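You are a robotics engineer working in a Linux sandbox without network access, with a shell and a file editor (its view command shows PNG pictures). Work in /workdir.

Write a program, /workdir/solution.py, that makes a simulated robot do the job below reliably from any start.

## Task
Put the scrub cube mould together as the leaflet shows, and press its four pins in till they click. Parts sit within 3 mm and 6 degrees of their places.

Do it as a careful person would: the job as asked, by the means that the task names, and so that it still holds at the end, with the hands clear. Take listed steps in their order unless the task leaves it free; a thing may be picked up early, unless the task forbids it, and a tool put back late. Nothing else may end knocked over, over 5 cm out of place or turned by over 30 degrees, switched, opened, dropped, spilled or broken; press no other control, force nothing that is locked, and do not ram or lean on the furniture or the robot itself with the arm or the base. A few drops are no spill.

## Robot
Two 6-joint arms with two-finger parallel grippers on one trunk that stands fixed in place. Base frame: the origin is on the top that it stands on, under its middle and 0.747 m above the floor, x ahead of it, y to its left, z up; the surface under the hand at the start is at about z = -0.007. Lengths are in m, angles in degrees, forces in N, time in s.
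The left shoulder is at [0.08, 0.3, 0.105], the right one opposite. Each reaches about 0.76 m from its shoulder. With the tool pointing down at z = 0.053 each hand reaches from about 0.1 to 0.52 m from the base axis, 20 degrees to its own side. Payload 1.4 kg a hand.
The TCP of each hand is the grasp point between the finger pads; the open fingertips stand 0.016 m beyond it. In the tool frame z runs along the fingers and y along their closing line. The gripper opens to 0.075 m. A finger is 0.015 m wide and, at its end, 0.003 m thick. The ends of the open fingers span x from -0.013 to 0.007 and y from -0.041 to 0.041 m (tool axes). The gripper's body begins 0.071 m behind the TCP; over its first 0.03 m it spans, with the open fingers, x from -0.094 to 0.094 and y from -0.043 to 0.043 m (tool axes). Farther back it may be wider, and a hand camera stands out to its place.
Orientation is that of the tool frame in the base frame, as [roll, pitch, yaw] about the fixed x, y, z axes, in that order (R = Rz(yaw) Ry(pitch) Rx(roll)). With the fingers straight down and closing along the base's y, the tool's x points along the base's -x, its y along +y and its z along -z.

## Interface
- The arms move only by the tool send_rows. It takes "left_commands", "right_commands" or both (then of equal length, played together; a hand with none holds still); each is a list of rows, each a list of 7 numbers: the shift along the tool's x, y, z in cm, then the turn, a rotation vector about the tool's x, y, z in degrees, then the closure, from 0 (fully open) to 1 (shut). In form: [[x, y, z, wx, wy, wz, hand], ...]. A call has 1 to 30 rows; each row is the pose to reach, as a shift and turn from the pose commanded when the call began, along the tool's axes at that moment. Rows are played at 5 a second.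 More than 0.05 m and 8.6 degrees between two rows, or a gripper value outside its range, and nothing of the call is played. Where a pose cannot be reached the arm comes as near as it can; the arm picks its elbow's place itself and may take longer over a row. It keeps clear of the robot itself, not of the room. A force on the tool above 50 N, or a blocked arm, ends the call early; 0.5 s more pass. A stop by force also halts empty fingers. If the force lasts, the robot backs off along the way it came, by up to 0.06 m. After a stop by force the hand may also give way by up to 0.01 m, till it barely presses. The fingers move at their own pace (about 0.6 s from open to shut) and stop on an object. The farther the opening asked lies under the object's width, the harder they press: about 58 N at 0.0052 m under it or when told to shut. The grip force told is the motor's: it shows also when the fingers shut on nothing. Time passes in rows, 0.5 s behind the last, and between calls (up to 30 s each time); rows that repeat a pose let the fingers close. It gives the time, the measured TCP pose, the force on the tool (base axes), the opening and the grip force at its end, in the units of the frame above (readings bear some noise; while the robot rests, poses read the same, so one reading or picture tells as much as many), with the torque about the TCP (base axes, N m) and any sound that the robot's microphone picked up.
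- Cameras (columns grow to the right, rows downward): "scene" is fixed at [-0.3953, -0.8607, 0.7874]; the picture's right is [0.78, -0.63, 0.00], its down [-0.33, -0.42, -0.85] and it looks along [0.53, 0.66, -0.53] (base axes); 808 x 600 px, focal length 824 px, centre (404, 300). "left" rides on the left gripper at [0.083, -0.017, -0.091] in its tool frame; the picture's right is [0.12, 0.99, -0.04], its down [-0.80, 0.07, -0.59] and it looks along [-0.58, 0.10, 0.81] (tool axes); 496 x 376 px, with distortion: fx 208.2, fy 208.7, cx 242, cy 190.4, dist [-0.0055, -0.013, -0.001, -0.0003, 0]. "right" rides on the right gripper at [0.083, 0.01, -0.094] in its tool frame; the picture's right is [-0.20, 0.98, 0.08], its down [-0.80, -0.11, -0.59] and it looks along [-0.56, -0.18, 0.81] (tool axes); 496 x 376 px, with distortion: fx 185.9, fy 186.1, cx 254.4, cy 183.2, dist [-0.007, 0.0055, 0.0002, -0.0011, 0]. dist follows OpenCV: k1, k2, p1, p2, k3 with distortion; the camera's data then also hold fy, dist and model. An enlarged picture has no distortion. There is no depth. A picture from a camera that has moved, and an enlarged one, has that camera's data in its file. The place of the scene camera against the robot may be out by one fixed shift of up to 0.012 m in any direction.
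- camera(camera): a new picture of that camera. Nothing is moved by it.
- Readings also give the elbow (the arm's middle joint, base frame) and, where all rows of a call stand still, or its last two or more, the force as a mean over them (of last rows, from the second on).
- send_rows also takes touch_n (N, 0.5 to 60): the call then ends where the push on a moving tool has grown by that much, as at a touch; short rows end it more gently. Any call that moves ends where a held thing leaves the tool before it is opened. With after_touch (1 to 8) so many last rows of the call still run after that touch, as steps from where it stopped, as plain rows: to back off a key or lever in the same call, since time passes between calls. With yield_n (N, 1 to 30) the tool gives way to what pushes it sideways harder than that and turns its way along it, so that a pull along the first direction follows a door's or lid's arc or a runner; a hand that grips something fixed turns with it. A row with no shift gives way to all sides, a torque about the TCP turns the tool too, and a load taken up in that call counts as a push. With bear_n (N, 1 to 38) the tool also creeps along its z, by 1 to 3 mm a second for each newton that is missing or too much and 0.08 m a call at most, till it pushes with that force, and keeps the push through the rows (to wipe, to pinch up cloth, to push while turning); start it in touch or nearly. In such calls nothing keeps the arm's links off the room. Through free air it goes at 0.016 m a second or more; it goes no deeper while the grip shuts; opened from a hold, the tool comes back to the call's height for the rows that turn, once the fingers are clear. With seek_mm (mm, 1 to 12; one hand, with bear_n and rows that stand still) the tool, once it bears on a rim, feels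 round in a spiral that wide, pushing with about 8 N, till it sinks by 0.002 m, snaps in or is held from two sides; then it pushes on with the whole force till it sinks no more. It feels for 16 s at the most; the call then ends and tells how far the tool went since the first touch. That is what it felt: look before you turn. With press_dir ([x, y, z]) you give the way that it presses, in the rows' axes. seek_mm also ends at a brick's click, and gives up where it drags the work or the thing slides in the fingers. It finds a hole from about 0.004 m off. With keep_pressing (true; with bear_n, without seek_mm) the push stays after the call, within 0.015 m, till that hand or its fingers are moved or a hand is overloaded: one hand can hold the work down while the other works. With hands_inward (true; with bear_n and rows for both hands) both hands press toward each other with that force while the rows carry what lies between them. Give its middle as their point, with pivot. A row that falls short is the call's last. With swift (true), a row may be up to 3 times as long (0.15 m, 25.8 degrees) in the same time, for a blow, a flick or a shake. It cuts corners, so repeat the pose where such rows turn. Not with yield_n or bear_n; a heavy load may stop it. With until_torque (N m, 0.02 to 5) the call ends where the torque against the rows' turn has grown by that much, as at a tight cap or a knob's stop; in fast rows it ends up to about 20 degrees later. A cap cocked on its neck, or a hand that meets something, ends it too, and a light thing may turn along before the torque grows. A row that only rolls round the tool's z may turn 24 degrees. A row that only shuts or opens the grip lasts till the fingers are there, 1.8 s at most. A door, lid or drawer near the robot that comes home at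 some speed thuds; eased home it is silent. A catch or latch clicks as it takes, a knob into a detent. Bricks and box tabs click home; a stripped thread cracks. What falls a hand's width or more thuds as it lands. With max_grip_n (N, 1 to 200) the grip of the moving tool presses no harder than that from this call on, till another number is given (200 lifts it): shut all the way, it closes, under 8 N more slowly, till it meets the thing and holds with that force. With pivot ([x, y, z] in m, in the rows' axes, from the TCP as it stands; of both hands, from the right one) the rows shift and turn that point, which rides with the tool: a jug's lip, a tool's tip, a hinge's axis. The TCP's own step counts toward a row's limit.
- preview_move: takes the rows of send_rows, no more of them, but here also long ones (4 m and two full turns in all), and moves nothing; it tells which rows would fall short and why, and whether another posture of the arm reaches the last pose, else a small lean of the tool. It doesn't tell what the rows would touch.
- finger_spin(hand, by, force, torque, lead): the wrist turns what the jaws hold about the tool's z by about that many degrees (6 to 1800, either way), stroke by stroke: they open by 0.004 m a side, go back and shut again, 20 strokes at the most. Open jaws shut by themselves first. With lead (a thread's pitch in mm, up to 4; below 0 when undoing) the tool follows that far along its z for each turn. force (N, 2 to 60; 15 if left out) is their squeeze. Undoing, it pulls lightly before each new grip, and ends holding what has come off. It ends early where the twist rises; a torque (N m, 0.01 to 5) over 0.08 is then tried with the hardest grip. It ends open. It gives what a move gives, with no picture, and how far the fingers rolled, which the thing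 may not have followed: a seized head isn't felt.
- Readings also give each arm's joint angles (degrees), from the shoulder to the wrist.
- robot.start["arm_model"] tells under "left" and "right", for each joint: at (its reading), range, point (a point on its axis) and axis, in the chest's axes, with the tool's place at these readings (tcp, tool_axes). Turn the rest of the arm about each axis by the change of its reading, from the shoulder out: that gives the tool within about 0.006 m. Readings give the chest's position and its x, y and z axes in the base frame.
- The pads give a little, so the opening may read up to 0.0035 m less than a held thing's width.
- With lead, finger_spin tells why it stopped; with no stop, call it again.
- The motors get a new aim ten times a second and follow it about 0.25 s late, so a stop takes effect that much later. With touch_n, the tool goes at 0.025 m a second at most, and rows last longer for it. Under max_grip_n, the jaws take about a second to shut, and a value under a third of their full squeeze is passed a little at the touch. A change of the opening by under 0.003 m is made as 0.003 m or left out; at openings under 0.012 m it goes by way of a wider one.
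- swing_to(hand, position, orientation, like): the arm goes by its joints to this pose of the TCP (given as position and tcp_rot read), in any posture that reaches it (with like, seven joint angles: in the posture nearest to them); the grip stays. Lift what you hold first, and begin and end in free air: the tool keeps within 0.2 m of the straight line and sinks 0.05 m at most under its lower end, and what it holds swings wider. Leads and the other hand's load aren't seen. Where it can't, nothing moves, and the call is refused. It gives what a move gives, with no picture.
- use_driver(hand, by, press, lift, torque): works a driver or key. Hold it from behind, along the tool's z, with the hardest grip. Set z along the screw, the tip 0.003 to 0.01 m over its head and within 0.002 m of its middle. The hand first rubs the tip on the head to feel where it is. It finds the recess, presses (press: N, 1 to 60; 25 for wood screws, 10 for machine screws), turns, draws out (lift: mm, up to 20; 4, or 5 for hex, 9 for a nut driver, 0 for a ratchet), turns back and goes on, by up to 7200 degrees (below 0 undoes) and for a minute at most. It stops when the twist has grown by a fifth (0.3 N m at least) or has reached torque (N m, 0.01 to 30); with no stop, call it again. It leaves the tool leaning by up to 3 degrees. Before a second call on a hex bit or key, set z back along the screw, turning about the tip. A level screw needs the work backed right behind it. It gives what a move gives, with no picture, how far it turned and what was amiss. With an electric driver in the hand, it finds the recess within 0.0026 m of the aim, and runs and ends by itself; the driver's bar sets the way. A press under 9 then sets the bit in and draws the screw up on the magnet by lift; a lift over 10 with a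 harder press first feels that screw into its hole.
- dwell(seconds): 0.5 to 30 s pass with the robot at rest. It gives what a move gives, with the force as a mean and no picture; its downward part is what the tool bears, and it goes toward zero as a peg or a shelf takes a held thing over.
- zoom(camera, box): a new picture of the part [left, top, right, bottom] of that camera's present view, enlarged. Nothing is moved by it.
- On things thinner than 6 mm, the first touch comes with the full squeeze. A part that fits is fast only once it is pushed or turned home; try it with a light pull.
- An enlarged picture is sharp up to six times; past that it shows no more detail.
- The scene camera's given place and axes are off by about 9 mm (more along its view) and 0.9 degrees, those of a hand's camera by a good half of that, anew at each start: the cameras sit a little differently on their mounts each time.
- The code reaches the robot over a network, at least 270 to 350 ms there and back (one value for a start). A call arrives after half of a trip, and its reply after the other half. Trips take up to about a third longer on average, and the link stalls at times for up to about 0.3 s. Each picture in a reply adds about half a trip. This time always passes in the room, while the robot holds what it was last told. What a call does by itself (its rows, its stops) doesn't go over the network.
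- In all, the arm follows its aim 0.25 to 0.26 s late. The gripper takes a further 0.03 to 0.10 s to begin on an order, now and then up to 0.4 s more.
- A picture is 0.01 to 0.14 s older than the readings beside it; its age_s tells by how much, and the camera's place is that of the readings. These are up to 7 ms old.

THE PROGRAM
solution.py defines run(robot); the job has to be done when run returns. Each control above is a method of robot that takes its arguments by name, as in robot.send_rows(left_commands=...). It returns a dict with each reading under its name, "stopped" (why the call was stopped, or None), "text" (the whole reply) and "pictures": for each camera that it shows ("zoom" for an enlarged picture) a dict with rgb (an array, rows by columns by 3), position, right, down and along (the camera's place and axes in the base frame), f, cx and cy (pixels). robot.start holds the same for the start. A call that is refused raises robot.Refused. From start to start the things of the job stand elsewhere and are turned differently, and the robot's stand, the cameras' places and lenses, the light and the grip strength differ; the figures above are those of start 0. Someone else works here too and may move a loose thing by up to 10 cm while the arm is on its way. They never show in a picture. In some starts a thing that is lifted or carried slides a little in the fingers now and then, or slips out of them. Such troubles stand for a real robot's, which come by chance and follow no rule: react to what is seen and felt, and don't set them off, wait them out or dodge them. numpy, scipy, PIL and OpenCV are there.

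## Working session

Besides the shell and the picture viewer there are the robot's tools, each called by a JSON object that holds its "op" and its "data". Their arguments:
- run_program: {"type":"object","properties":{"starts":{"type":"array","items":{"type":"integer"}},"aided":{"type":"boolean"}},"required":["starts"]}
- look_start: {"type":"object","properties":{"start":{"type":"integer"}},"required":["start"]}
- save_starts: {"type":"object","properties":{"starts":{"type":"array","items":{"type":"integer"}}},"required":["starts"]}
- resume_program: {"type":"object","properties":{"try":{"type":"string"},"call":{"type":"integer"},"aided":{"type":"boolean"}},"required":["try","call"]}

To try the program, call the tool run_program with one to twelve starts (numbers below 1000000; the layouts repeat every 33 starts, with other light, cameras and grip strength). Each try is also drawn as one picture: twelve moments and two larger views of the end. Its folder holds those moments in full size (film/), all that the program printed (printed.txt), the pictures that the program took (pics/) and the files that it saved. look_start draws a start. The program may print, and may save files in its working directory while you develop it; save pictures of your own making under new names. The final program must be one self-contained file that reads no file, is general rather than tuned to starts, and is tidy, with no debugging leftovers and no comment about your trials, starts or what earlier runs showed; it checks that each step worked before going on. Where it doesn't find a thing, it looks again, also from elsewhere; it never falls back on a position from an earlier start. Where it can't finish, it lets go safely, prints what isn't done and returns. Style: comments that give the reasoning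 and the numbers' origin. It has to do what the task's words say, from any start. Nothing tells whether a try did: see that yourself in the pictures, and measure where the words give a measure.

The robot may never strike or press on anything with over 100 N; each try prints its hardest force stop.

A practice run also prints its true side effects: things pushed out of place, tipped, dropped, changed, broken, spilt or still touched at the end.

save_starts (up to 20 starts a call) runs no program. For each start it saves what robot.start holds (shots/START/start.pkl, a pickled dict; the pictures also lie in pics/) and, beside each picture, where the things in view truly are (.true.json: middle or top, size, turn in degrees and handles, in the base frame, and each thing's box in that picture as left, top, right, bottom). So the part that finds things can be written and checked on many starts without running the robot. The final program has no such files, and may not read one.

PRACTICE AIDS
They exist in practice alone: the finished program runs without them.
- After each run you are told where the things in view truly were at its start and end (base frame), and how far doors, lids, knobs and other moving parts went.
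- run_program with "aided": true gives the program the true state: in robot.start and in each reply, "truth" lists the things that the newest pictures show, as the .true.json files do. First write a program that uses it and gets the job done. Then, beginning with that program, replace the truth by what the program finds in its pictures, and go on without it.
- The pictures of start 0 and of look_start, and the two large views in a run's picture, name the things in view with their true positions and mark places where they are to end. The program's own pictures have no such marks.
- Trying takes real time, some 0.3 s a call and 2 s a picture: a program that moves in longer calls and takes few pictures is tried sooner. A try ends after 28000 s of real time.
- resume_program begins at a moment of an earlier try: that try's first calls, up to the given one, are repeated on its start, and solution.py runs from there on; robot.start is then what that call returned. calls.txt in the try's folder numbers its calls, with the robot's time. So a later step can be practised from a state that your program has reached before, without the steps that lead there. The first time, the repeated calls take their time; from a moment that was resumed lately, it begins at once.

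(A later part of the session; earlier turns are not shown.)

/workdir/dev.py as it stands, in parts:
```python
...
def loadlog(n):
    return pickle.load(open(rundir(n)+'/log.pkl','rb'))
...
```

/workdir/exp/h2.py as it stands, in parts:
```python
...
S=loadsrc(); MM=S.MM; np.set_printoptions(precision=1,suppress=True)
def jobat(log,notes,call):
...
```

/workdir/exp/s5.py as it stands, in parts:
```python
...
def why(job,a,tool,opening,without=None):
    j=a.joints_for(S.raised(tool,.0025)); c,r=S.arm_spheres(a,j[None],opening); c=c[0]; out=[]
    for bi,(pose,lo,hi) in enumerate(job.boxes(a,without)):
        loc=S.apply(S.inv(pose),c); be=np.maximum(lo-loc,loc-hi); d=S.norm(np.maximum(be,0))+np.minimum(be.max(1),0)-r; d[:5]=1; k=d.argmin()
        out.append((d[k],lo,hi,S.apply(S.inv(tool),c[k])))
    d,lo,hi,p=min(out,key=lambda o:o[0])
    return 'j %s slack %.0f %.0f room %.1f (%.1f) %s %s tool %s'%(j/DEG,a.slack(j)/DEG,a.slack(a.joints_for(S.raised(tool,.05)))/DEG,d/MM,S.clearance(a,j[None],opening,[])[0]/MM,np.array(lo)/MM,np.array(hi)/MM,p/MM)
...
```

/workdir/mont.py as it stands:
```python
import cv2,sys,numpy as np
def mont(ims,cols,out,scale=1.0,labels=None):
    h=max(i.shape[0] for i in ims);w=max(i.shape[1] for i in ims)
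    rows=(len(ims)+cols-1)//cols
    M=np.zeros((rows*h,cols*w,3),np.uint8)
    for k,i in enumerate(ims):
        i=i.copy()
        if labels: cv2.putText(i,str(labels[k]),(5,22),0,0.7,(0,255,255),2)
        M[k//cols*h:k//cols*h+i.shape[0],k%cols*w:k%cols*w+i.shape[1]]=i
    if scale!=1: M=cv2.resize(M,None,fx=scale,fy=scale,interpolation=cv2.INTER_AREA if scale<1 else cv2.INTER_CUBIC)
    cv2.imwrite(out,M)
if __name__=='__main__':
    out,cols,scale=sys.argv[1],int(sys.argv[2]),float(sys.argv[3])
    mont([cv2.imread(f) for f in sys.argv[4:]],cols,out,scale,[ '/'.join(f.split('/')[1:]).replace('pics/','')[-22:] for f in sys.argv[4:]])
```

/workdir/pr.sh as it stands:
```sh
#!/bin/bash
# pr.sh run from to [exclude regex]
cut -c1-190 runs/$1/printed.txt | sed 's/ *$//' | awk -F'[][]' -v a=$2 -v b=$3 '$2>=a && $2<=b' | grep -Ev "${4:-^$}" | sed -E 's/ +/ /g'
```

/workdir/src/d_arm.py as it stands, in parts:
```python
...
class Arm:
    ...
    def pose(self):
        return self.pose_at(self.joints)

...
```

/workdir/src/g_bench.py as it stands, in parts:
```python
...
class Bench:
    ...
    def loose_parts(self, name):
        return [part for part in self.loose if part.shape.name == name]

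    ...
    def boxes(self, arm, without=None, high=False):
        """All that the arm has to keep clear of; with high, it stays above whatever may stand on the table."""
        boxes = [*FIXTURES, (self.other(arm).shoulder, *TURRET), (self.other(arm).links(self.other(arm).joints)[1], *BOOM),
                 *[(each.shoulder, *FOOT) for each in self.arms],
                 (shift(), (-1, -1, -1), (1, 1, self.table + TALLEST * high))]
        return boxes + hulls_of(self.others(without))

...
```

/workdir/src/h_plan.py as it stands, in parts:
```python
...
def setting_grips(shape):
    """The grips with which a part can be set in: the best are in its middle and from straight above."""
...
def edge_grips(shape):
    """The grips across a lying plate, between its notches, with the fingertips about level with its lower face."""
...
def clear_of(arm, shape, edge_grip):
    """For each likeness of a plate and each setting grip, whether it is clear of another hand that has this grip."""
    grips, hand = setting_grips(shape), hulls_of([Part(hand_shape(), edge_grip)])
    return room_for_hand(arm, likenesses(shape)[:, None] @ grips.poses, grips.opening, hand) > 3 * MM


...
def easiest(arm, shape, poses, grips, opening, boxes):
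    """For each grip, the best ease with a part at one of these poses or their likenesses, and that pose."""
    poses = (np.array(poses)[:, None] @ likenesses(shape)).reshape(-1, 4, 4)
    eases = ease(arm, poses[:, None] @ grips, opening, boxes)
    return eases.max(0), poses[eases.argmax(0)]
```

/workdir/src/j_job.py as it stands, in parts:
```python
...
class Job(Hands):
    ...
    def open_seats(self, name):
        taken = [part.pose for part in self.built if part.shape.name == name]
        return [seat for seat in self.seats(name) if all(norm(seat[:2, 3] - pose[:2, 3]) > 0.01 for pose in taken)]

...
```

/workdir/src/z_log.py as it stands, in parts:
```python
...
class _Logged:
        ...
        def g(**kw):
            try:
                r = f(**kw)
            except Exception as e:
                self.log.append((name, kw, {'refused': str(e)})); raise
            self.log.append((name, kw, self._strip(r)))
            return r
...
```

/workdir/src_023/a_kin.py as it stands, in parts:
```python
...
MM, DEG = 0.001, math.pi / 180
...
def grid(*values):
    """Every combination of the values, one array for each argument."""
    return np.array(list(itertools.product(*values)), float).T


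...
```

```bash
cd /workdir && cat tr.py; cat show.py; sed -n 205,232p runs/025_start11/calls.txt | cut -c1-200
```

```text
"""tr.py run [name] [from to]: changes of the true poses, by call"""
import sys
from dev import *
log,notes=loadlog('runs/'+sys.argv[1]); name=sys.argv[2] if len(sys.argv)>2 else ''
a,b=(int(sys.argv[3]),int(sys.argv[4])) if len(sys.argv)>4 else (0,9999)
seen=set()
for i,l in enumerate(log):
    for t in l[2].get('truth',[]):
        k=(t['name'],tuple(t['centre']),t.get('tilt'))
        if name in t['name'] and k not in seen:
            seen.add(k)
            if a<=i<=b: print(i,t['name'],t['centre'],'yaw',t.get('yaw'),'tilt',t.get('tilt'),t.get('foot_top_z'))
"""show.py run i j k ... : logged pictures with the last fits drawn"""
import sys
from dev import *
S=loadsrc(); a=sys.argv[1:]; k=1.0; cols=3; raw=False
while a[0].startswith('-'):
    o=a.pop(0)
    if o=='-k': k=float(a.pop(0))
    if o=='-c': cols=int(a.pop(0))
    if o=='-r': raw=True
log,notes=loadlog('runs/'+a[0]); ims=[]
for i in map(int,a[1:]):
    while not log[i][2].get("pictures"): i-=1
    im=cv2.resize(getpic(log,i)['rgb'][:,:,::-1].copy(),None,fx=k,fy=k,interpolation=cv2.INTER_CUBIC)
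    fs=[n for j,m,n in notes if m=='fit' and any(u[0]==i for u in n['uv'])]
    for n in ([] if raw else fs[-2:] if len(fs)<=3 else fs[-1:]): drawfit(im,n,k,i)
    cv2.putText(im,str(i),(5,18),0,.6,(0,255,255),2); ims.append(im)
mont(ims,min(cols,len(ims)),'v/show.png',1)
205 604.6 s send_rows
206 605.6 s send_rows
207 607.7 s send_rows
208 608.7 s send_rows
209 609.8 s send_rows
210 611.4 s send_rows
211 613.5 s send_rows
212 618.6 s send_rows
213 619.8 s send_rows
214 621.1 s send_rows
215 626.0 s send_rows
216 627.4 s send_rows
217 627.7 s zoom
218 630.2 s send_rows
219 630.5 s zoom
220 655.7 s dwell
221 657.2 s send_rows
222 658.6 s send_rows
223 660.3 s send_rows
224 665.1 s send_rows
225 666.4 s send_rows
226 671.3 s send_rows
227 673.8 s send_rows
228 678.7 s send_rows
229 681.7 s send_rows
230 682.0 s zoom
231 688.7 s send_rows
232 691.8 s send_rows
```

```bash
cd /workdir && python3 - <<'E'
import pickle, numpy as np
log, notes = pickle.load(open('runs/025_start11/log.pkl','rb'))
print(type(log), len(log), type(log[0]))
e = log[219]
print(e[0] if isinstance(e,(list,tuple)) else e.keys())
E
cat src/z_log.py
```

```text
<class 'list'> 333 <class 'tuple'>
zoom


import pickle as _pickle, time as _time
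class _Logged:
    def __init__(self, robot):
        self._r = robot; self.start = robot.start; self.Refused = robot.Refused
        self.log = [('start', {}, self._strip(robot.start))]
        self.notes = []
    def _strip(self, r):
        o = dict(r)
        o['pictures'] = {k: {a: (b if a != 'rgb' else cv2.imencode('.jpg', b[:, :, ::-1], [cv2.IMWRITE_JPEG_QUALITY, 93, cv2.IMWRITE_JPEG_SAMPLING_FACTOR, cv2.IMWRITE_JPEG_SAMPLING_FACTOR_444])[1].tobytes()) for a, b in v.items()} for k, v in r.get('pictures', {}).items()}
        return o
    def __getattr__(self, name):
        f = getattr(self._r, name)
        def g(**kw):
            try:
                r = f(**kw)
            except Exception as e:
                self.log.append((name, kw, {'refused': str(e)})); raise
            self.log.append((name, kw, self._strip(r)))
            return r
        return g
_run = run
_L = None
def dbg(*a):
    print('[%d]' % (len(_L.log) - 1), *a)
def dbg_index():
    return len(_L.log) - 1
def keep(name, **kw):
    import copy
    _L.notes.append((len(_L.log) - 1, name, copy.deepcopy(kw)))
def run(robot):
    global _L
    np.set_printoptions(precision=2, suppress=True, linewidth=200)
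    L = _L = _Logged(robot); t0 = _time.time(); c0 = _time.process_time()
    try:
        _run(L)
    except BaseException:
        import traceback; print('CRASH', traceback.format_exc())
    finally:
        _pickle.dump((L.log, L.notes), open('log.pkl', 'wb'))
        print('wall %.0f cpu %.0f calls %d' % (_time.time() - t0, _time.process_time() - c0, len(L.log)))
        print(' ' * 3000)
def save_state(job):
    keep("state", job={k: ([(p.shape.name, p.pose) for p in v] if k in ("built", "loose", "tray", "taken") else v) for k, v in job.__dict__.items() if k not in ("arms", "shapes", "move")},
         move=job.move and (job.move.part.shape.name, job.move.part.pose, job.move.goal),
         arms=[{k: (v.name if k == "held" and v else v) for k, v in a.__dict__.items() if k not in ("robot", "lens", "reply", "full_view")} for a in job.arms])
```

```bash
cd /workdir && python3 tr.py 025_start11 '' 190 332 | cut -c1-130; python3 show.py -r -c 3 025_start11 200 217 219 230 237 239
```

```text
210 side wall [0.247, 0.08, 0.022] yaw 85.0 tilt 0 [-0.001, 0.045]
210 side wall [0.227, 0.214, 0.005] yaw -2.0 tilt 108 [-0.009, 0.018]
211 side wall [0.223, 0.202, 0.046] yaw -2.0 tilt 109 [0.033, 0.06]
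212 side wall [0.232, -0.071, 0.087] yaw 112.0 tilt 46 [0.002, 0.172]
212 side wall [0.209, 0.016, 0.144] yaw -12.0 tilt 21 [0.112, 0.176]
212 end wall [0.356, -0.245, 0.014] yaw 95.0 tilt 0 [-0.004, 0.032]
212 end wall [0.404, -0.24, 0.014] yaw 95.0 tilt 0 [-0.004, 0.032]
212 cross divider [0.227, -0.256, 0.014] yaw 95.0 tilt 0 [-0.004, 0.032]
212 cross divider [0.286, -0.251, 0.014] yaw 101.0 tilt 0 [-0.004, 0.032]
212 cross divider [0.312, -0.249, 0.014] yaw 95.0 tilt 0 [-0.004, 0.032]
212 mould base [0.305, -0.02, 0.0] yaw -81.0 tilt 0 [-0.009, 0.009]
212 mould end tray [0.317, -0.249, 0.001] yaw -85.0 tilt 0 [-0.009, 0.01]
213 side wall [0.232, -0.072, 0.088] yaw 112.0 tilt 47 [0.002, 0.173]
213 side wall [0.21, 0.014, 0.145] yaw -12.0 tilt 21 [0.111, 0.178]
214 side wall [0.232, -0.073, 0.088] yaw 112.0 tilt 48 [0.002, 0.174]
215 side wall [0.232, -0.073, 0.089] yaw 112.0 tilt 48 [0.003, 0.175]
215 side wall [0.21, 0.013, 0.145] yaw -12.0 tilt 21 [0.111, 0.179]
216 side wall [0.231, -0.073, 0.089] yaw 112.0 tilt 48 [0.003, 0.175]
218 side wall [0.231, -0.074, 0.089] yaw 112.0 tilt 48 [0.003, 0.175]
220 side wall [0.231, -0.074, 0.09] yaw 112.0 tilt 48 [0.004, 0.175]
222 side wall [0.23, -0.074, 0.089] yaw 112.0 tilt 48 [0.004, 0.175]
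224 side wall [0.229, -0.074, 0.089] yaw 113.0 tilt 48 [0.004, 0.174]
226 side wall [0.292, 0.498, 0.258] yaw 67.0 tilt 69 [0.174, 0.343]
227 side wall [0.146, 0.579, 0.253] yaw 76.0 tilt 86 [0.175, 0.331]
233 side wall [0.426, 0.179, 0.229] yaw 20.0 tilt 44 [0.159, 0.299]
234 side wall [0.179, -0.056, 0.009] yaw 122.0 tilt 101 [-0.009, 0.027]
234 side wall [0.211, -0.09, 0.139] yaw -28.0 tilt 22 [0.102, 0.176]
249 side wall [0.211, -0.09, 0.139] yaw -28.0 tilt 23 [0.102, 0.176]
254 side wall [0.365, -0.014, 0.071] yaw -81.0 tilt 0 [0.048, 0.094]
259 side wall [0.271, -0.436, 0.186] yaw -85.0 tilt 39 [0.115, 0.258]
260 side wall [0.123, -0.496, 0.173] yaw -76.0 tilt 39 [0.093, 0.252]
269 side wall [0.402, -0.122, 0.092] yaw -82.0 tilt 10 [0.056, 0.128]
270 side wall [0.369, -0.016, 0.062] yaw -82.0 tilt 5 [0.03, 0.094]
275 side wall [0.275, -0.442, 0.184] yaw -87.0 tilt 43 [0.108, 0.261]
276 side wall [0.124, -0.5, 0.168] yaw -77.0 tilt 44 [0.083, 0.252]
285 side wall [0.403, -0.122, 0.092] yaw -82.0 tilt 10 [0.056, 0.128]
286 side wall [0.37, -0.015, 0.063] yaw -81.0 tilt 6 [0.031, 0.096]
291 side wall [0.278, -0.443, 0.182] yaw -89.0 tilt 47 [0.101, 0.262]
292 side wall [0.124, -0.505, 0.164] yaw -77.0 tilt 48 [0.076, 0.252]
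```

View /workdir/v/show.png

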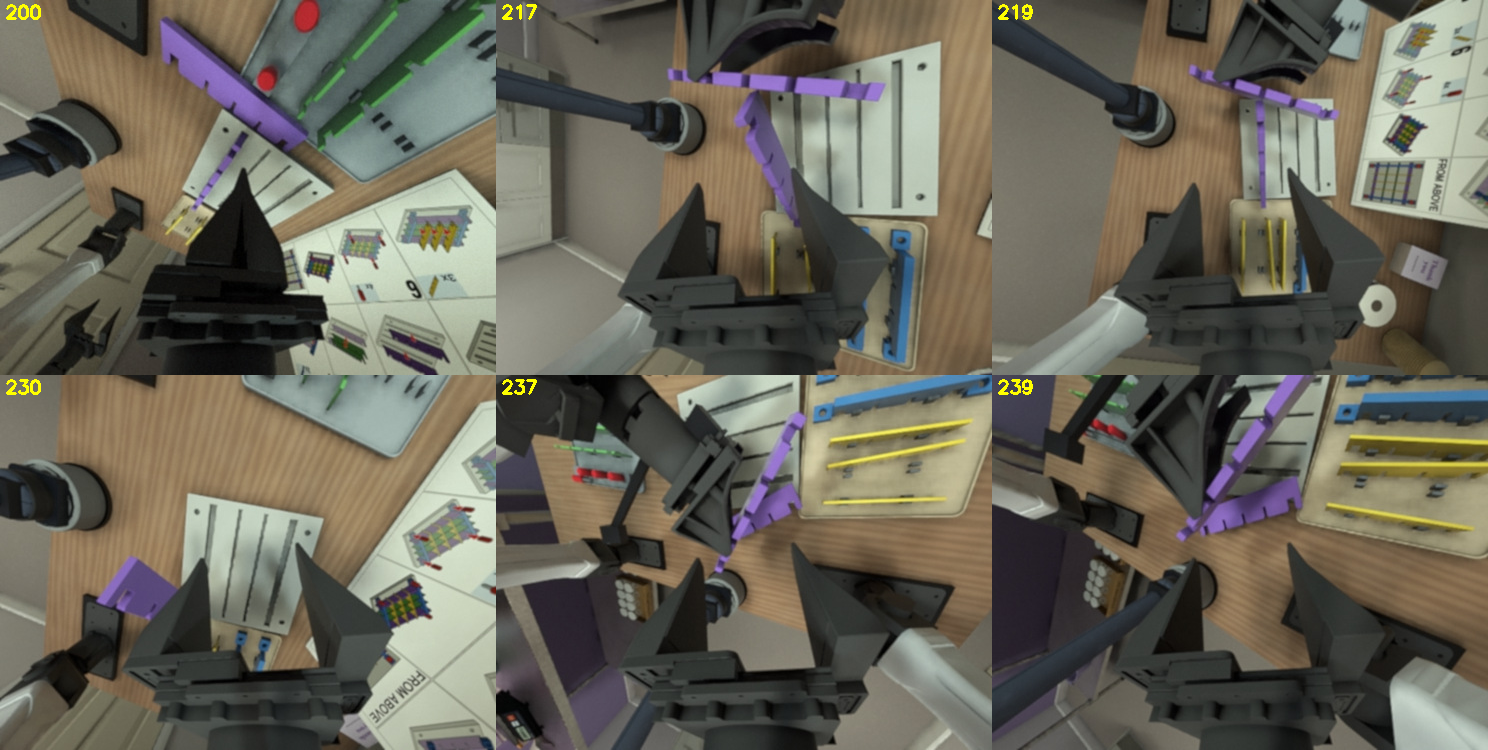

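```bash
cd /workdir && ./pr.sh 025_start15 225 420 'steer|shoved|plate |find mould' | cut -c1-170; python3 tr.py 025_start15 'end wall' 225 420 | cut -c1-110 | head -30
```

```text
[227] mould [-2.15 -2.75 -2.84 -0.13 0.51 -0.34] 0.85
[227] rises end wall [0.63 0.84] 0.84
[227] MOVE end wall right -1.3 [ 319.58 -238.32 -7.08] lean 20 w 10 [0. 0.] [84.75 0. 0. ] [-0.34 -0. -0.94]
[232] refit [-2.73 0.03 -1.74 0.07 -0.09 0.21] 0.70
[234] refit [-0.29 0.2 1.2 0.06 -0.07 0.07] 0.73
[236] straddle over 24 away 0.0 [ 0.64 -0.36 -0.76] [0.8 0.5 0.7]
[237] gripped 9.5 [-0.21 -0. -1.02 -0.25 0.23 -0.02]
[238] STOP stopped in row 7 (right hand): the held thing left the tool; the commanded pose is now the measured one ["right joints allow a turn about the tool's z of: [210
[238] SETBACK the right arm was stopped: stopped in row 7 (right hand): the held thing left the tool; the commanded pose is now the measured one
[279] fallen end wall 0.85 [ 321.1 -239.95 16.21] [-0.01 0.87 -0.5 ]
[279] MOVE end wall right -15.5 [ 321.1 -239.95 16.21] lean 90 w 37 [0. 0.] [84.75 0. 0. ] [ 0.42 -0.5 -0.76]
[281] refit [-1.41 0.18 -0.65 0.26 0.45 0.16] 0.89
[283] refit [-0.54 -0.09 0.29 0.61 0.13 -0.22] 0.76
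[285] straddle over 17 away 0.0 [ 8.35 0.45 13.44] [ 3.1 -2.9 8.5]
[287] refit [-0.35 0.85 -0.61 0.12 0.18 0.15] 0.79
[289] straddle over 17 away 0.0 [ 9.81 0.11 14.27] [ 6.7 -3. 8.4]
[291] refit [ 0.42 0.67 0.3 0.13 0.09 -0.05] 0.78
[293] straddle over 17 away 0.0 [ 8.31 -0.79 13.92] [ 4. -2.9 8.8]
[295] refit [-0.25 -0.5 -0.11 0.02 0.12 -0.03] 0.78
[297] straddle over 17 away 0.0 [ 9.33 0.2 12.19] [ 5.7 -4. 9. ]
[297] SETBACK the fingers have met something beside the end wall
[334] fallen end wall 0.77 [ 320.92 -239.84 16.59] [-0.01 0.86 -0.52]
[334] MOVE end wall right -28.2 [ 320.92 -239.84 16.59] lean 90 w 37 [0. 0.] [84.75 0. -0. ] [ 0.42 -0.52 -0.75]
[336] refit [-1.67 0.21 -0.86 0. 0.4 0.16] 0.88
[338] refit [ 0.09 0.13 0.34 0.44 -0.11 -0.15] 0.78
[339] straddle over 17 away 0.0 [ 8.77 -0.04 13.13] [ 4. -3.6 8.5]
[341] refit [-0.51 0.94 -0.59 0.13 0.16 0.18] 0.78
[343] straddle over 17 away 0.0 [ 8.61 -1.18 13.28] [ 5.2 -3.8 9.9]
[345] refit [-0.33 0. -0.4 0.11 0.18 -0.11] 0.80
[347] straddle over 17 away 0.0 [ 8.43 1.21 15.23] [ 5.1 -3.1 7.9]
[349] refit [ 0.19 0.53 0.42 -0.19 -0.01 0.16] 0.81
[352] straddle over 17 away 0.0 [ 9.37 0.16 13.41] [ 7.1 -3.2 8. ]
[352] SETBACK the fingers have met something beside the end wall
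[385] fallen end wall 0.81 [ 322.44 -239.97 15.67] [-0. 0.86 -0.52]
[385] MOVE end wall right -44.9 [ 322.44 -239.97 15.67] lean 90 w 37 [0. 0.] [84.75 0. -0. ] [ 0.43 -0.52 -0.74]
[389] refit [-3.42 0.62 -0.1 -0.25 0.39 0.16] 0.87
[391] refit [-0.24 0.47 -0.11 0.54 -0.08 -0.15] 0.79
[392] straddle over 17 away 0.0 [ 7.81 0.45 13.63] [ 3.4 -2.5 8. ]
[394] refit [-0.43 1.04 -0.1 -0.04 0.12 0.26] 0.78
[396] straddle over 17 away 0.0 [ 9.44 -1.43 13.82] [ 3.7 -3.1 9.3]
[398] refit [-0.43 0.01 -0.33 0.22 0.06 -0.09] 0.76
[400] straddle over 17 away 0.0 [ 8.36 0.03 15.45] [ 4.6 -5.1 8.5]
[402] refit [-0.2 0.2 -0.07 0.09 0.09 -0.07] 0.76
[406] straddle over 17 away 0.0 [ 9.92 -0.8 12.49] [ 5.2 -4. 11.3]
[406] SETBACK the fingers have met something beside the end wall
238 end wall [0.341, -0.244, 0.01] yaw 83.0 tilt 120 [-0.008, 0.027]
293 end wall [0.34, -0.244, 0.01] yaw 83.0 tilt 120 [-0.008, 0.027]
347 end wall [0.34, -0.243, 0.01] yaw 83.0 tilt 120 [-0.008, 0.027]
```

```bash
cd /workdir && python3 show.py -k 1.0 -c 3 025_start15 232 277 279 281 283 287; sed -n 238,280p runs/025_start15/calls.txt | awk '{printf "%s:%s ", $1,$4}'; ./pr.sh 025_start15 238 279 | cut -c1-120
```

```text
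238:send_rows 239:dwell 240:swing_to 241:send_rows 242:swing_to 243:send_rows 244:send_rows 245:send_rows 246:send_rows 247:send_rows 248:send_rows 249:zoom 250:send_rows 251:send_rows 252:send_rows 253:send_rows 254:zoom 255:send_rows 256:zoom 257:send_rows 258:send_rows 259:zoom 260:send_rows 261:zoom 262:send_rows 263:send_rows 264:zoom 265:send_rows 266:send_rows 267:send_rows 268:zoom 269:send_rows 270:send_rows 271:send_rows 272:send_rows 273:zoom 274:send_rows 275:send_rows 276:send_rows 277:zoom 278:send_rows 279:zoom 280:send_rows [238] STOP stopped in row 7 (right hand): the held thing left the tool; the commanded pose is now the measured one ["rig
[238] SETBACK the right arm was stopped: stopped in row 7 (right hand): the held thing left the tool; the commanded pose
[249] find mould [ 0.42 -0.45 0.69 -0.66 -0.01 0.17] [0.86 0.86 0.1 0.12]
[254] plate cross divider [ 275.07 -231.56 -8.11] 82.9 score 0.96 share 0.87
[254] plate cross divider [ 232.02 -226.24 -6.84] 83.0 score 0.94 share 0.89
[254] plate cross divider [ 187.31 -220.6 -7.21] 69.0 score 0.71 share 0.97
[256] plate cross divider [ 230.5 -228.64 -6.89] 83.0 score 1.00 share 0.81
[256] plate cross divider [ 275.25 -234.66 -7.6 ] 82.7 score 0.99 share 0.96
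[256] plate cross divider [ 187.52 -223.7 -7.68] 68.7 score 0.98 share 0.62
[259] plate cross divider [ 231.18 -228.54 -8.68] 83.1 score 0.92 share 0.83
[259] plate cross divider [ 274.18 -234.44 -8.16] 83.1 score 0.89 share 0.91
[259] plate cross divider [ 186.71 -223.96 -7.18] 68.9 score 0.58 share 0.69
[261] plate cross divider [ 272.5 -234.51 -9.1 ] 82.5 score 0.98 share 0.70
[261] plate cross divider [ 228.76 -228.91 -9.16] 82.5 score 0.98 share 0.72
[261] plate cross divider [ 185.39 -222.72 -8.76] 68.4 score 0.96 share 0.73
[264] plate cross divider [ 184.13 -222.06 -7.67] 68.8 score 0.92 share 0.75
[264] plate cross divider [ 226.77 -230.39 -7.87] 82.5 score 0.61 share 0.67
[268] plate end wall [285.92 138.63 -6.35] 174.0 score 1.00 share 0.92
[279] fallen end wall 0.85 [ 321.1 -239.95 16.21] [-0.01 0.87 -0.5 ]
[279] MOVE end wall right -15.5 [ 321.1 -239.95 16.21] lean 90 w 37 [0. 0.] [84.75 0. 0. ] [ 0.42 -0.5 -0.76]
```

View /workdir/v/show.png

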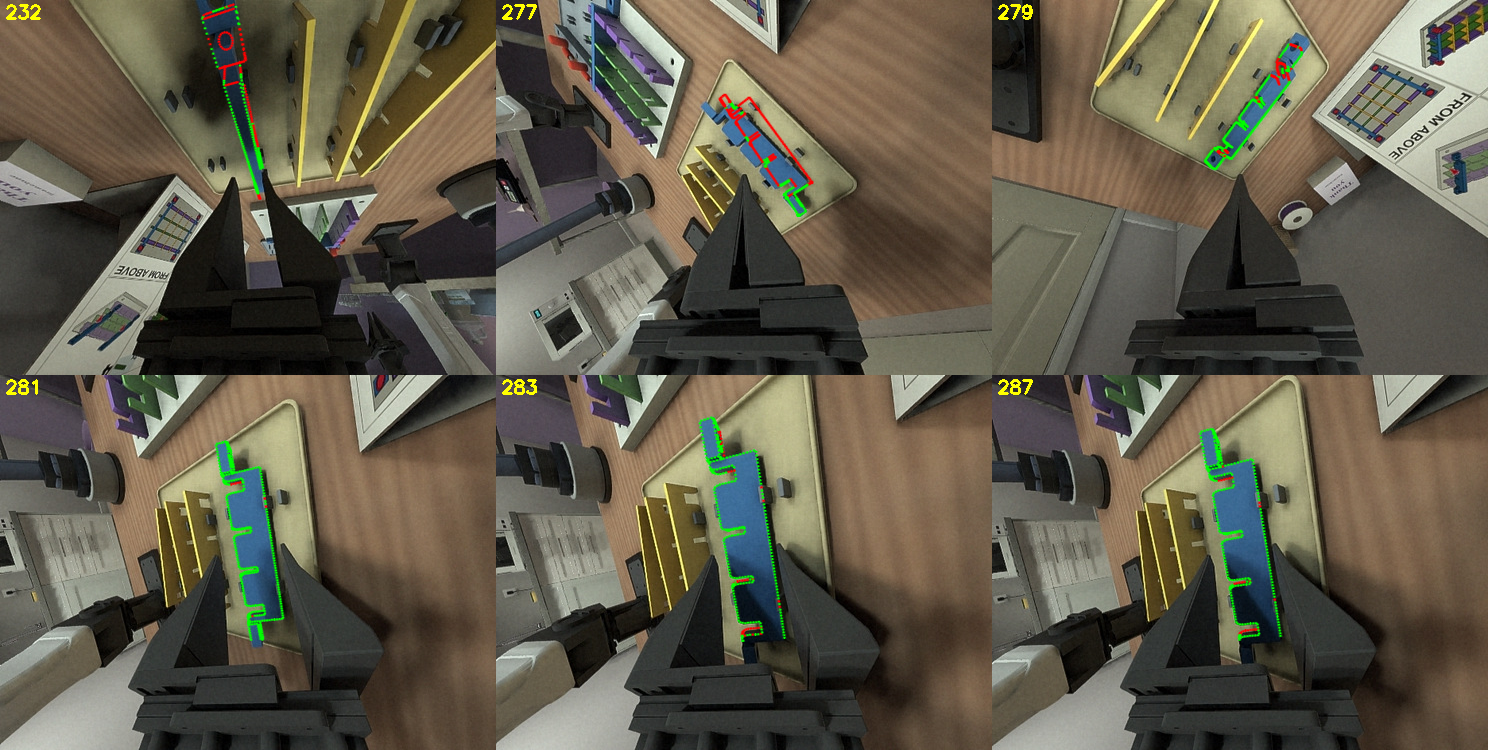

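```bash
cd /workdir && cat exp/h2.py exp/s5.py dev.py | cut -c1-220
```

```text
"""which sphere is nearest to which box at a call"""
import sys; sys.path.insert(0,'.')
from dev import *
S=loadsrc(); MM=S.MM; np.set_printoptions(precision=1,suppress=True)
def jobat(log,notes,call):
    st=[n for j,m,n in notes if m=='state' and j<=call][-1]
    job=S.Job(Replay(log)); job.__dict__.update(st['job']); sc=job.unit/MM
    job.shapes={'pin':S.pin_shape(sc),**{n:S.plate_shape(n,sc) for n in S.PLATES}}; sh=dict(job.shapes,base=S.base_shape(sc),tray=S.tray_shape(sc))
    for k in('built','loose','tray','taken'): setattr(job,k,[S.Part(sh[n],p) for n,p in getattr(job,k)])
    j=call
    while 'left_position' not in log[j][2]: j-=1
    for a,d in zip(job.arms,st['arms']):
        a.__dict__.update(d); a.held=a.held and sh[a.held]; a.read(log[j][2])
    return job
if __name__=='__main__':
  for arg in sys.argv[1:]:
    run,call,h=arg.split(':'); log,notes=loadlog('runs/'+run); job=jobat(log,notes,int(call)); a=job.arms[h=='r']
    c,r=S.arm_spheres(a,a.joints[None],a.width); c=c[0]; out=[]
    for bi,(pose,lo,hi) in enumerate(job.boxes(a)):
        loc=S.apply(S.inv(pose),c); be=np.maximum(lo-loc,loc-hi); d=S.norm(np.maximum(be,0))+np.minimum(be.max(1),0)-r; d[:5]=1; k=d.argmin()
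        out.append((d[k],lo,hi,S.apply(S.inv(a.pose),c[k])))
    print(arg,'force',a.force,'table',job.table/MM,'joints',a.joints/S.DEG)
    for d,lo,hi,p in sorted(out,key=lambda o:o[0])[:4]: print('  %.1f'%(d/MM),np.array(lo)/MM,np.array(hi)/MM,'tool',p/MM)
import sys,time; sys.path.insert(0,'exp')
from h2 import *
np.set_printoptions(precision=0,linewidth=200); S.dbg=lambda *a:None; DEG=S.DEG
def why(job,a,tool,opening,without=None):
    j=a.joints_for(S.raised(tool,.0025)); c,r=S.arm_spheres(a,j[None],opening); c=c[0]; out=[]
    for bi,(pose,lo,hi) in enumerate(job.boxes(a,without)):
        loc=S.apply(S.inv(pose),c); be=np.maximum(lo-loc,loc-hi); d=S.norm(np.maximum(be,0))+np.minimum(be.max(1),0)-r; d[:5]=1; k=d.argmin()
        out.append((d[k],lo,hi,S.apply(S.inv(tool),c[k])))
    d,lo,hi,p=min(out,key=lambda o:o[0])
    return 'j %s slack %.0f %.0f room %.1f (%.1f) %s %s tool %s'%(j/DEG,a.slack(j)/DEG,a.slack(a.joints_for(S.raised(tool,.05)))/DEG,d/MM,S.clearance(a,j[None],opening,[])[0]/MM,np.array(lo)/MM,np.array(hi)/MM,p/MM)
if __name__=='__main__':
  for arg in sys.argv[1:]:
    run,call=arg.split(':'); log,notes=loadlog('runs/'+run); job=jobat(log,notes,int(call)); sh=job.shapes['pin']; g=S.setting_grips(sh)
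    lean=np.arctan2(g.poses[:,0,2],-g.poses[:,2,2])/DEG; print('scale',job.unit/MM, job.base[:3,3]/MM)
    job.built=[p for p in job.built if p.shape.name!='pin']
    for seat in job.seats('pin'):
        for a in job.arms:
            a.failures=[]; e,P=S.easiest(a,sh,[job.base@seat],g.poses,g.opening,job.boxes(a)); e2=np.where(abs(lean)>52,e,-np.inf); k=e2.argmax()
            print((job.base@seat)[:2,3]/MM,a.hand[0],' '.join('%.0f:%.0f'%(l,v) for l,v in zip(lean,np.maximum(*e.reshape(2,-1))) if v>-99 and abs(l)>44))
            if e2[k]>-99: print('      ',why(job,a,P[k]@g.poses[k],g.opening))
import sys,json,pickle,glob,cv2,numpy as np
sys.path.insert(0,'src')
from mont import mont
np.set_printoptions(precision=4,suppress=True,linewidth=200)
def loadpic(path):
    d=json.load(open(path+'.json')); d={k:(np.array(v) if isinstance(v,list) else v) for k,v in d.items()}
    d['rgb']=cv2.imread(path+'.png')[:,:,::-1].copy(); return d
def rundir(n):
    return glob.glob('runs/%03d_*'%int(n))[0] if str(n).isdigit() else n
def loadlog(n):
    return pickle.load(open(rundir(n)+'/log.pkl','rb'))
def dec(p):
    p=dict(p); p['rgb']=cv2.imdecode(np.frombuffer(p['rgb'],np.uint8),1)[:,:,::-1].copy(); return p
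def getpic(log,i):
    return dec(list(log[i][2]['pictures'].values())[0])
def loadsrc(*names):
    import types
    m=types.ModuleType('sol'); m.dbg=lambda *a:print(*a); m.notes=[]; m.keep=lambda n,**k:m.notes.append((0,n,k)); m.dbg_index=lambda:0
    for f in names or sorted(glob.glob('src/[a-y]_*.py')):
        exec(compile(open(f).read(),f,'exec'),m.__dict__)
    return m
def drawol(im,o,k=1):
    for uv,f in zip(o.uv,getattr(o,'found',np.ones(len(o.uv),bool))):
        cv2.circle(im,tuple(np.int32(((uv+0.5)*k-0.5)*16)),10,(0,255,0) if f else (0,0,255),-1,cv2.LINE_AA,4)
def bgr(p,k=1):
    return cv2.resize(np.clip(p.rgb,0,255).astype(np.uint8)[:,:,::-1],None,fx=k,fy=k,interpolation=cv2.INTER_CUBIC)
class Replay:
    """a fake robot that hands out logged pictures"""
    def __init__(s,log):
        s.log=log; s.start=dict(log[0][2]); s.start['pictures']={k:dec(v) for k,v in s.start['pictures'].items()}
    def zoom(s,**k): return {'pictures':{'zoom':getpic(s.log,s.i)}}
    def look(s,arm,i):
        j=i
        while 'left_position' not in s.log[j][2]: j-=1
        arm.read(s.log[j][2]); s.i=i; p=arm.look(); p.index=i; return p
def truth(log,name,upto=None):
    for l in log[:upto][::-1] if upto else log:
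        t=[t for t in l[2].get('truth',[]) if t['name']==name]
        if t: return t
def drawfit(im,note,k=1,index=None):
    for i,uv,found in note['uv']:
        if index is None or i==index:
            for p,f in zip(uv,found): cv2.circle(im,tuple(np.int32(((p+0.5)*k-0.5)*16)),10,(0,255,0) if f else (0,0,255),-1,cv2.LINE_AA,4)
def pics(S,log,notes):
    """index -> Picture as the program had it"""
    out={}
    for i,n,k in notes:
        if n=='pic':
            p=S.Picture(getpic(log,i),k['gains']); p.pose=k['pose']; p.index=i; p.note=k
            if 'hidden' in k: p.hidden=np.unpackbits(k['hidden'])[:p.hidden.size].reshape(p.hidden.shape)
            else:
              for piece in S.gripper_pieces(k['width']): p.hide(S.apply(S.inv(k['mount']),piece),0.0015)
            out[i]=p
    return out
def alltruth(log):
    T={}
    for l in log:
        for t in l[2].get('truth',[]): T[t['name'],tuple(t['centre'])]=t
    return list(T.values())
def scatter(x,y,c=None,size=(520,420),equal=False,name=''):
    im=np.full((size[1],size[0],3),255,np.uint8); x,y=np.array(x,float),np.array(y,float)
    sx,sy=(size[0]-60)/np.ptp(x),(size[1]-50)/np.ptp(y)
    if equal: sx=sy=min(sx,sy)
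    X=lambda v:int(45+(v-x.min())*sx); Y=lambda v:int(size[1]-30-(v-y.min())*sy)
    for v,f,h in((x,X,0),(y,Y,1)):
        st=10**np.floor(np.log10(np.ptp(v)/4)); st*=[m for m in(1,2,5,10) if np.ptp(v)/st/m<10][0]
        for t in np.arange(np.ceil(v.min()/st)*st,v.max(),st):
            cv2.line(im,*(((40,f(t)),(size[0],f(t))) if h else ((f(t),0),(f(t),size[1]-22))),(220,220,220)); cv2.putText(im,'%g'%round(t,6),(2,f(t)+4) if h else (f(t)-12,size[1]-8),0,.4,(0,0,0))
    cs=cv2.applyColorMap(np.uint8((np.array(c)-np.min(c))/np.ptp(c)*255),cv2.COLORMAP_JET)[:,0] if c is not None else np.zeros((len(x),3))
    for a,b,k in zip(x,y,cs): cv2.circle(im,(X(a),Y(b)),3,k.tolist(),-1)
    cv2.putText(im,name+(' c %.3g..%.3g'%(np.min(c),np.max(c)) if c is not None else ''),(50,14),0,.45,(0,0,0)); return im
```

```bash
cd /workdir && cat src/d_arm.py
```

```text
# ---------------------------------------------------------------- the arms

# From arm_model, with the upper arm upright, the forearm level and the tool down: for each joint the step from the
# joint before, its axis, and its reading in that posture. The seven readings include one of a joint that isn't there.
JOINTS = [0, 1, 3, 4, 5, 6]
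SHOULDER_REACH, UPPER_ARM, FOREARM, WRIST_DROP = 0.02, 0.264, (0.245, 0.060), 0.074
LINKS = [(shift(), Z), (shift(x=SHOULDER_REACH), Y), (shift(z=UPPER_ARM), Y), (shift(FOREARM[0], 0, FOREARM[1]), Y),
         (shift(z=-WRIST_DROP), X), (shift(), Z)]
UPRIGHT = np.array([0, 0, 90, 90, 90, 0]) * DEG
WRIST_TO_TOOL = shift(-0.044, 0, -0.1663) @ turn(Y, math.pi)
FULL_OPENING = 0.075
FINGERTIP = 0.016
TIPS = (0, 0, FINGERTIP)
# The links' weights (link, centre, kg) are estimates; how far each joint sags beyond its reading for each N m of
# their torque was fitted to hand-camera pictures of the base.
WEIGHTS = [(1, (0, 0, 0.132), 1.2), (2, (0.122, 0, 0.03), 0.9), (3, (0.04, 0, -0.074), 0.45), (4, (0, 0, -0.035), 0.35),
           (5, (0, 0, -0.086), 0.6)]
SAG = np.array([0, 0.08, 0.08, 0.38, 0.8, 0]) * DEG
STIFFNESS = np.array([80, 80, 80, 10, 10, 10])  # N m for each radian that a joint lags its command, measured by pressing


class Arm:
    """One arm. Poses given to it and told by it are true ones, as far as its calibration knows."""

    def __init__(self, robot, hand):
        self.robot, self.hand = robot, hand
        start, side = robot.start, 1 if hand == "left" else -1
        model = start["arm_model"][hand]
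        self.senses = np.array([-side, 1, 1, 1, side, side])
        self.limits = np.array(model["range"])[JOINTS] * DEG
        self.shoulder = shift(model["point"][0][X], model["point"][0][Y], start["chest position"][Z])
        self.joint_errors, self.mount_error, self.foot_error = np.zeros(6), np.eye(4), np.eye(4)
        self.calibrated, self.gains = False, np.ones(3)
        self.opening, self.held, self.hold = FULL_OPENING, None, None  # hold: the held part's pose in the tool
        self.command, self.anchored, self.heard_click = None, False, False
        self.failures = []  # the tool's poses at which work on the present part has failed
        self.read(start)
        self.lens = self.full_view = Picture(start["pictures"][hand])
        self.told_mount = inv(self.reading) @ self.lens.pose

    def links(self, joints):
        """The frames of the six links and of the tool."""
        angles, frames = (joints - UPRIGHT) * self.senses, [self.shoulder]
        for i, (step, axis) in enumerate(LINKS):
            frames.append(frames[-1] @ step @ turn(axis, angles[..., i]))
        return frames[1:] + [frames[-1] @ WRIST_TO_TOOL]

    def pose_at(self, joints):
        return self.links(joints)[-1]

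    def joints_for(self, pose):
        """The one posture, elbow up, that the joints' ranges may allow; NaN where the arm is too short."""
        wrist = inv(self.shoulder) @ pose @ inv(WRIST_TO_TOOL)
        heading = np.arctan2(wrist[..., Y, 3], wrist[..., X, 3])
        w = turn(Z, -heading) @ wrist
        pitch, roll = np.arctan2(w[..., 0, 2], w[..., 2, 2]), -np.arcsin(np.clip(w[..., 1, 2], -1, 1))
        spin = np.arctan2(w[..., 1, 0], w[..., 1, 1])
        out, up = w[..., X, 3] - SHOULDER_REACH + WRIST_DROP * np.sin(pitch), w[..., Z, 3] + WRIST_DROP * np.cos(pitch)
        span = np.hypot(out, up)
        cosine = (UPPER_ARM ** 2 + span ** 2 - norm(FOREARM) ** 2) / (2 * UPPER_ARM * span)
        upper = np.arctan2(out, up) - np.where(np.abs(cosine) < 1, np.arccos(np.clip(cosine, -1, 1)), np.nan)
        fore = math.atan2(FOREARM[1], FOREARM[0]) - np.arctan2(up - UPPER_ARM * np.cos(upper), out - UPPER_ARM * np.sin(upper))
        return np.stack([heading, upper, fore - upper, pitch - fore, roll, spin], -1) * self.senses + UPRIGHT

    def slack(self, joints):
        """How far a true posture is from the nearest end of a joint's range."""
        read = joints - self.joint_errors
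        return np.nan_to_num(np.minimum(read - self.limits[:, 0], self.limits[:, 1] - read).min(-1), nan=-1.0)

    def torques(self, joints, loads):
        """The torques about the joints from forces on the links, each given as (link, point in it, force)."""
        links, torques = self.links(joints), np.zeros(6)
        origins = np.array([link[:3, 3] for link in links[:6]])
        axes = np.array([link[:3, axis] for link, (_, axis) in zip(links, LINKS)]) * self.senses[:, None]
        for link, point, force in loads:
            torques += (np.cross(apply(links[link], point) - origins, force) * axes).sum(1) * (np.arange(6) <= link)
        return torques

    def sag(self, joints):
        return SAG * self.torques(joints, [(link, centre, (0, 0, -9.81 * mass)) for link, centre, mass in WEIGHTS])

    @property
    def joints(self):
        read = self.joints_for(self.reading)
        return read + self.joint_errors + self.sag(read)

    @property
    def pose(self):
        return self.pose_at(self.joints)

    @property
    def mount(self):
        return self.told_mount @ self.mount_error

    def reading_for(self, joints):
        read = joints - self.joint_errors
        return self.pose_at(read - self.sag(read))

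    def read(self, reply):
        axes = Rotation.from_euler("xyz", reply[self.hand + "_tcp_rot"], degrees=True).as_matrix()
        self.reading = self.foot_error @ frame(axes, reply[self.hand + "_position"])
        self.width, self.force = reply[self.hand + "_gripper_width"], np.array(reply[self.hand + "_force"])
        self.heard_click |= any(word in str(reply.get("heard")) for word in ("click", "snap"))
        self.reply = reply

    def anchor(self):
        """Rows count from the commanded pose, which isn't told, at the start or after a stop; this sets it."""
        self.command, self.anchored, told = self.reading, False, inv(self.foot_error) @ self.reading
        angles = Rotation.from_matrix(told[:3, :3]).as_euler("xyz", degrees=True)
        # Close to the robot itself this is refused; the reading has to do till the arm is in the open again.
        with contextlib.suppress(self.robot.Refused):
            self.read(self.robot.swing_to(hand=self.hand, position=told[:3, 3].tolist(), orientation=angles.tolist()))
            self.anchored = True

    def restand(self, change):
        """Take it that the whole arm stands this much elsewhere on the table."""
        self.foot_error, self.shoulder, self.reading, self.command = (
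            change @ pose for pose in (self.foot_error, self.shoulder, self.reading, self.command))

    def play(self, commands, **options):
        """Send these commanded poses as rows."""
        if self.command is None:
            self.anchor()
        # A way that begins where the tool is may begin more than a row's length from where it was told to be.
        commands = [*straight(self.command, commands[0], 0.04, 8 * DEG), *commands[1:]]
        # Twenty rows turn by less than half a turn, so their rotation vectors don't wrap round.
        for first in range(0, len(commands), 20):
            part = np.array(commands[first:first + 20])
            steps = twist(inv(self.command) @ part)
            rows = np.c_[steps[:, :3] * 100, steps[:, 3:] / DEG, np.full(len(part), 1 - self.opening / FULL_OPENING)]
            self.read(self.robot.send_rows(**{self.hand + "_commands": rows.tolist()}, **options))
            self.command = part[-1]
            if self.reply["stopped"] or "out of reach" in self.reply["text"]:
                dbg("STOP", self.reply["stopped"], [l for l in self.reply["text"].split("\n") if not l.startswith(("left_", "right_", "chest", "time"))])
                self.command = None
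                raise Setback(f"the {self.hand} arm was stopped: {self.reply['stopped'] or 'out of reach'}")

    def steps(self, start, end, length=0.03, angle=7 * DEG):
        """Postures on the joints' straight way, with the tool moving no farther than this between them."""
        poses = self.pose_at(np.linspace(start, end, 11))
        moves = twist(inv(poses[:-1]) @ poses[1:])
        count = math.ceil(10 * max(norm(moves[:, :3]).max() / length, norm(moves[:, 3:]).max() / angle) + 1e-6)
        return np.linspace(start, end, count + 1)[1:]

    def follow(self, postures):
        way = np.concatenate([self.steps(a, b) for a, b in zip([self.joints] + postures, postures)])
        self.play([self.reading_for(joints) for joints in (*way, way[-1], way[-1])])
        # After a long turn the wrist may still be on its way.
        for _ in range(3):
            if norm(gap(self.reading, self.command)[3:]) > 1.7 * DEG:
                self.play([self.command] * 2)
        if not self.anchored:
            self.anchor()

    def slide(self, goal, step=0.01):
        """Go straight to a nearby pose."""
        postures = self.joints_for(straight(self.pose, goal, step, 5 * DEG))
        if self.slack(postures).min() < 0:
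            raise Setback(f"the {self.hand} arm doesn't reach")
        self.play([self.reading_for(joints) for joints in postures])

    def nudge(self, goal):
        """Make up for the millimetres by which friction keeps the tool from its command."""
        # Correcting it all, or the least tilt, would only make the sticking joints hunt.
        way = gap(self.pose, goal)
        way[3:5] *= np.abs(way[3:5]) > 0.6 * DEG
        self.play([nudged(self.command, 0.8 * way)])

    def sink(self, goal, beyond, up=(0, 0, 1)):
        """Lower the command slowly to this far under the goal's height, keeping the side steps that nudges have added."""
        depth = self.command[Z, 3] - self.reading[Z, 3] + self.pose[Z, 3] - goal[Z, 3] + beyond
        self.play(straight(self.command, shift(*np.multiply(up, -depth / up[Z])) @ self.command, 0.003, DEG))

    def push(self, command, forces, point=TIPS):
        """Command the soft joints so far beyond this pose that this point of the tool presses down with each force in turn."""
        joints = self.joints_for(command)
        lead = self.torques(joints, [(6, point, (0, 0, -1))]) / STIFFNESS
        self.play(self.pose_at(np.clip(joints + np.outer(forces, lead), *(self.limits + (DEG, -DEG)).T)))

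    def relax(self):
        """Stop pressing on anything."""
        self.play(straight(self.command, self.reading, 0.012, 4 * DEG))

    def tips_under(self, force):
        """Where the fingertips are while they press down with this force, under which the joints give unread."""
        return apply(self.pose_at(self.joints + SAG * self.torques(self.joints, [(6, TIPS, (0, 0, force))])), TIPS)

    def set_opening(self, opening, **options):
        if self.command is None:
            self.anchor()
        self.opening = opening
        self.play([self.command] * 3, **options)

    def would_see(self, joints, points):
        """Which of the points the camera shows well in each posture."""
        in_camera = apply(inv(self.pose_at(joints) @ self.mount), points)
        return self.full_view.shows(self.full_view.pixels(in_camera), 12) & (norm(in_camera) < SIGHT)

    def look(self, around=None):
        """A picture without distortion; enlarged to show little more than these points, if any are given."""
        size = self.lens.size
        low, high = np.zeros(2), size
        if around is not None:
            uv = self.lens.pixels(apply(inv(self.pose @ self.mount), around))
            part = size * np.clip(((np.ptp(uv, axis=0) + 30) / size).max(), 1 / 5, 1)
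            low = np.clip((uv.min(0) + uv.max(0) - part) / 2, 0, size - part)
            high = low + part
        reply = self.robot.zoom(camera=self.hand, box=[int(v) for v in (*low, *high)])
        picture = Picture(reply["pictures"]["zoom"], self.gains)
        self.reading = self.foot_error @ picture.pose @ inv(self.told_mount)
        picture.pose = self.pose @ self.mount
        for piece in gripper_pieces(self.width):
            if around is not None and self.held is not None:
                # Of what lies between the fingers, only their fronts hide anything.
                picture.hide(apply(inv(self.mount), piece[piece[:, X] > 0]), 0.5 * MM)
            else:
                picture.hide(apply(inv(self.mount), piece), 1.5 * MM if self.calibrated else 6 * MM)
        if around is None:
            self.full_view = picture
        keep("pic", pose=picture.pose, gains=self.gains, mount=self.mount, width=self.width, hand=self.hand, hidden=np.packbits(picture.hidden))
        return picture


def finger_section(z):
    """A finger at this z of the tool, measured on pictures (mm): its front, its back and its thickness."""
    return 7.0, np.interp(z, (-63, -52, -10, 16), (-88, -88, -27, -4)), np.interp(z, (-63, -53, -11, 16), (24, 24, 7.7, 3))


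def gripper_pieces(width):
    """The corners of convex pieces that make up what the hand's camera sees of its gripper."""
    pieces = [grid((-92, 11), (-50, 50), (-88, -58)).T * MM]
    for side, ends in itertools.product((-1, 1), ((16, -11), (-11, -53, -63))):
        pieces.append(np.array([(x, side * (width / 2 / MM + y), z) for z in ends for x in finger_section(z)[:2]
                                for y in (0, finger_section(z)[2] + 1)]) * MM)
    return pieces
```

```bash
cd /workdir && cat > exp/s11.py <<'E'
import sys,time; sys.path.insert(0,'exp')
from s5 import *
log,notes=loadlog('runs/025_start15')
print([j for j,m,n in notes if m=='state'])
job=jobat(log,notes,330)
part=job.loose_parts('end wall')[0]; sh=part.shape; g=S.edge_grips(sh); a=job.arms[1]; a.failures=[]
print(part.pose[:3,3]/MM, job.table/MM)
al,be,he,le=S.grid((-41,0,41), (-1, 3), (0, 180), np.arange(-30, 31, 15))
e,P=S.easiest(a,sh,[part.pose],g.poses,g.opening,job.boxes(a,part))
seats=job.base@np.array(job.open_seats('end wall')); st=S.setting_grips(sh); o=job.arms[0]
puts=st.merits+S.easiest(o,sh,seats,st.poses,st.opening,job.boxes(o,part))[0]
for k in range(len(al)):
    if e[k]>-99: print(al[k],be[k],he[k],le[k],'%.1f %.1f'%(e[k],g.merits[k]),'put %.1f'%np.where(S.clear_of(o,sh,g.poses[k]).any(0),puts,-np.inf).max(),why(job,a,P[k]@g.poses[k],g.opening,part))
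E
python3 exp/s11.py | cut -c1-220
```

```text
[0, 44, 58, 71, 73, 81, 98, 100, 107, 116, 147, 164, 166, 175, 189, 191, 206, 221, 227, 249, 305, 360, 414, 472, 530, 591, 650, 706]
[ 319. -239.   15.] -12.040359331332802
-41.0 -1.0 180.0 30.0 -15.9 -7.0 put -inf j [ -6.  32. 106.  73.  59.  91.] slack 17 6 room -0.1 (30.0) [-1000. -1000. -1000.] [1000. 1000.  -12.] tool [-72.  35. -52.]
-41.0 3.0 180.0 30.0 -39.6 -5.0 put -inf j [ -6.  32. 107.  72.  59.  91.] slack 18 7 room -3.5 (30.0) [-1000. -1000. -1000.] [1000. 1000.  -12.] tool [-72.  35. -52.]
0.0 -1.0 180.0 30.0 -18.1 -5.0 put -3.1 j [-14.  34. 104.  76.  63.  84.] slack 13 3 room -0.2 (30.0) [-1000. -1000. -1000.] [1000. 1000.  -12.] tool [-72.  35. -52.]
0.0 3.0 180.0 30.0 -41.6 -3.0 put -3.4 j [-14.  34. 105.  75.  63.  84.] slack 14 4 room -3.6 (30.0) [-1000. -1000. -1000.] [1000. 1000.  -12.] tool [-72.  35. -52.]
```

```bash
cd /workdir && for d in $(ls -d runs/0* | sort -V); do if grep -q "left the tool\|slipped" $d/printed.txt 2>/dev/null; then echo "== $d $(grep -c INJECT $d/printed.txt) $(tail -2 $d/printed.txt | head -1 | cut -c1-40)"; grep -B3 -E "STOP.*left the tool" $d/printed.txt | grep -E "gripped|STOP|DELIVER" | cut -c1-70; fi; done; ls -d runs/0* | sed 's/runs\///; s/_start/ /' | awk '{a[$1]=a[$1]" "$2} END{for(k in a) print k, a[k]}' | sort
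```

```text
== runs/012_start12 0 wall 120 cpu 5 calls 44
== runs/021_start6 0 wall 2546 cpu 172 calls 686
[213] gripped 8.7 [ 0.48  0.37 -0.49 -0.09 -0.12  0.37]
[216] STOP stopped in row 1 (right hand): the held thing left the tool
[264] gripped 8.7 [-0.3   0.51 -3.59 -0.07  0.11  0.25]
[266] DELIVER -2.3
[267] STOP stopped in row 10 (right hand): the held thing left the too
== runs/021_start27 0 wall 2499 cpu 131 calls 608
[80] gripped 9.7 [-0.66  0.79 -0.21  0.12 -0.24 -0.02]
[81] STOP stopped in row 7 (left hand): the held thing left the tool; 
== runs/025_start11 1 wall 1664 cpu 244 calls 333
== runs/025_start15 1 wall 3197 cpu 702 calls 756
[237] gripped 9.5 [-0.21 -0.   -1.02 -0.25  0.23 -0.02]
[238] STOP stopped in row 7 (right hand): the held thing left the tool
== runs/025_start16 2 wall 2753 cpu 398 calls 676
== runs/025_start21 2 wall 1543 cpu 183 calls 370
002  1
004  4
005  4
006  0 12 19
007  12
008  4
009  0 12 19 3 5 8
010  12 18 27 5
011  12 5
012  12
013  12 20
014  0 1 2 3 4 5 6 7
015  0 10 11 3 8 9
016  0
017  0
018  1 10 13 2 20 27 4 6
019  1 10 13 14 18 2 20 27 3 4 5 6
020  20 4
021  1 10 13 14 18 2 27 3 5 6
022  5
023  11 12 15 16 17 19 21 7 8 9
024  1 20 27 29 31 6
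025  11 15 16 21
```

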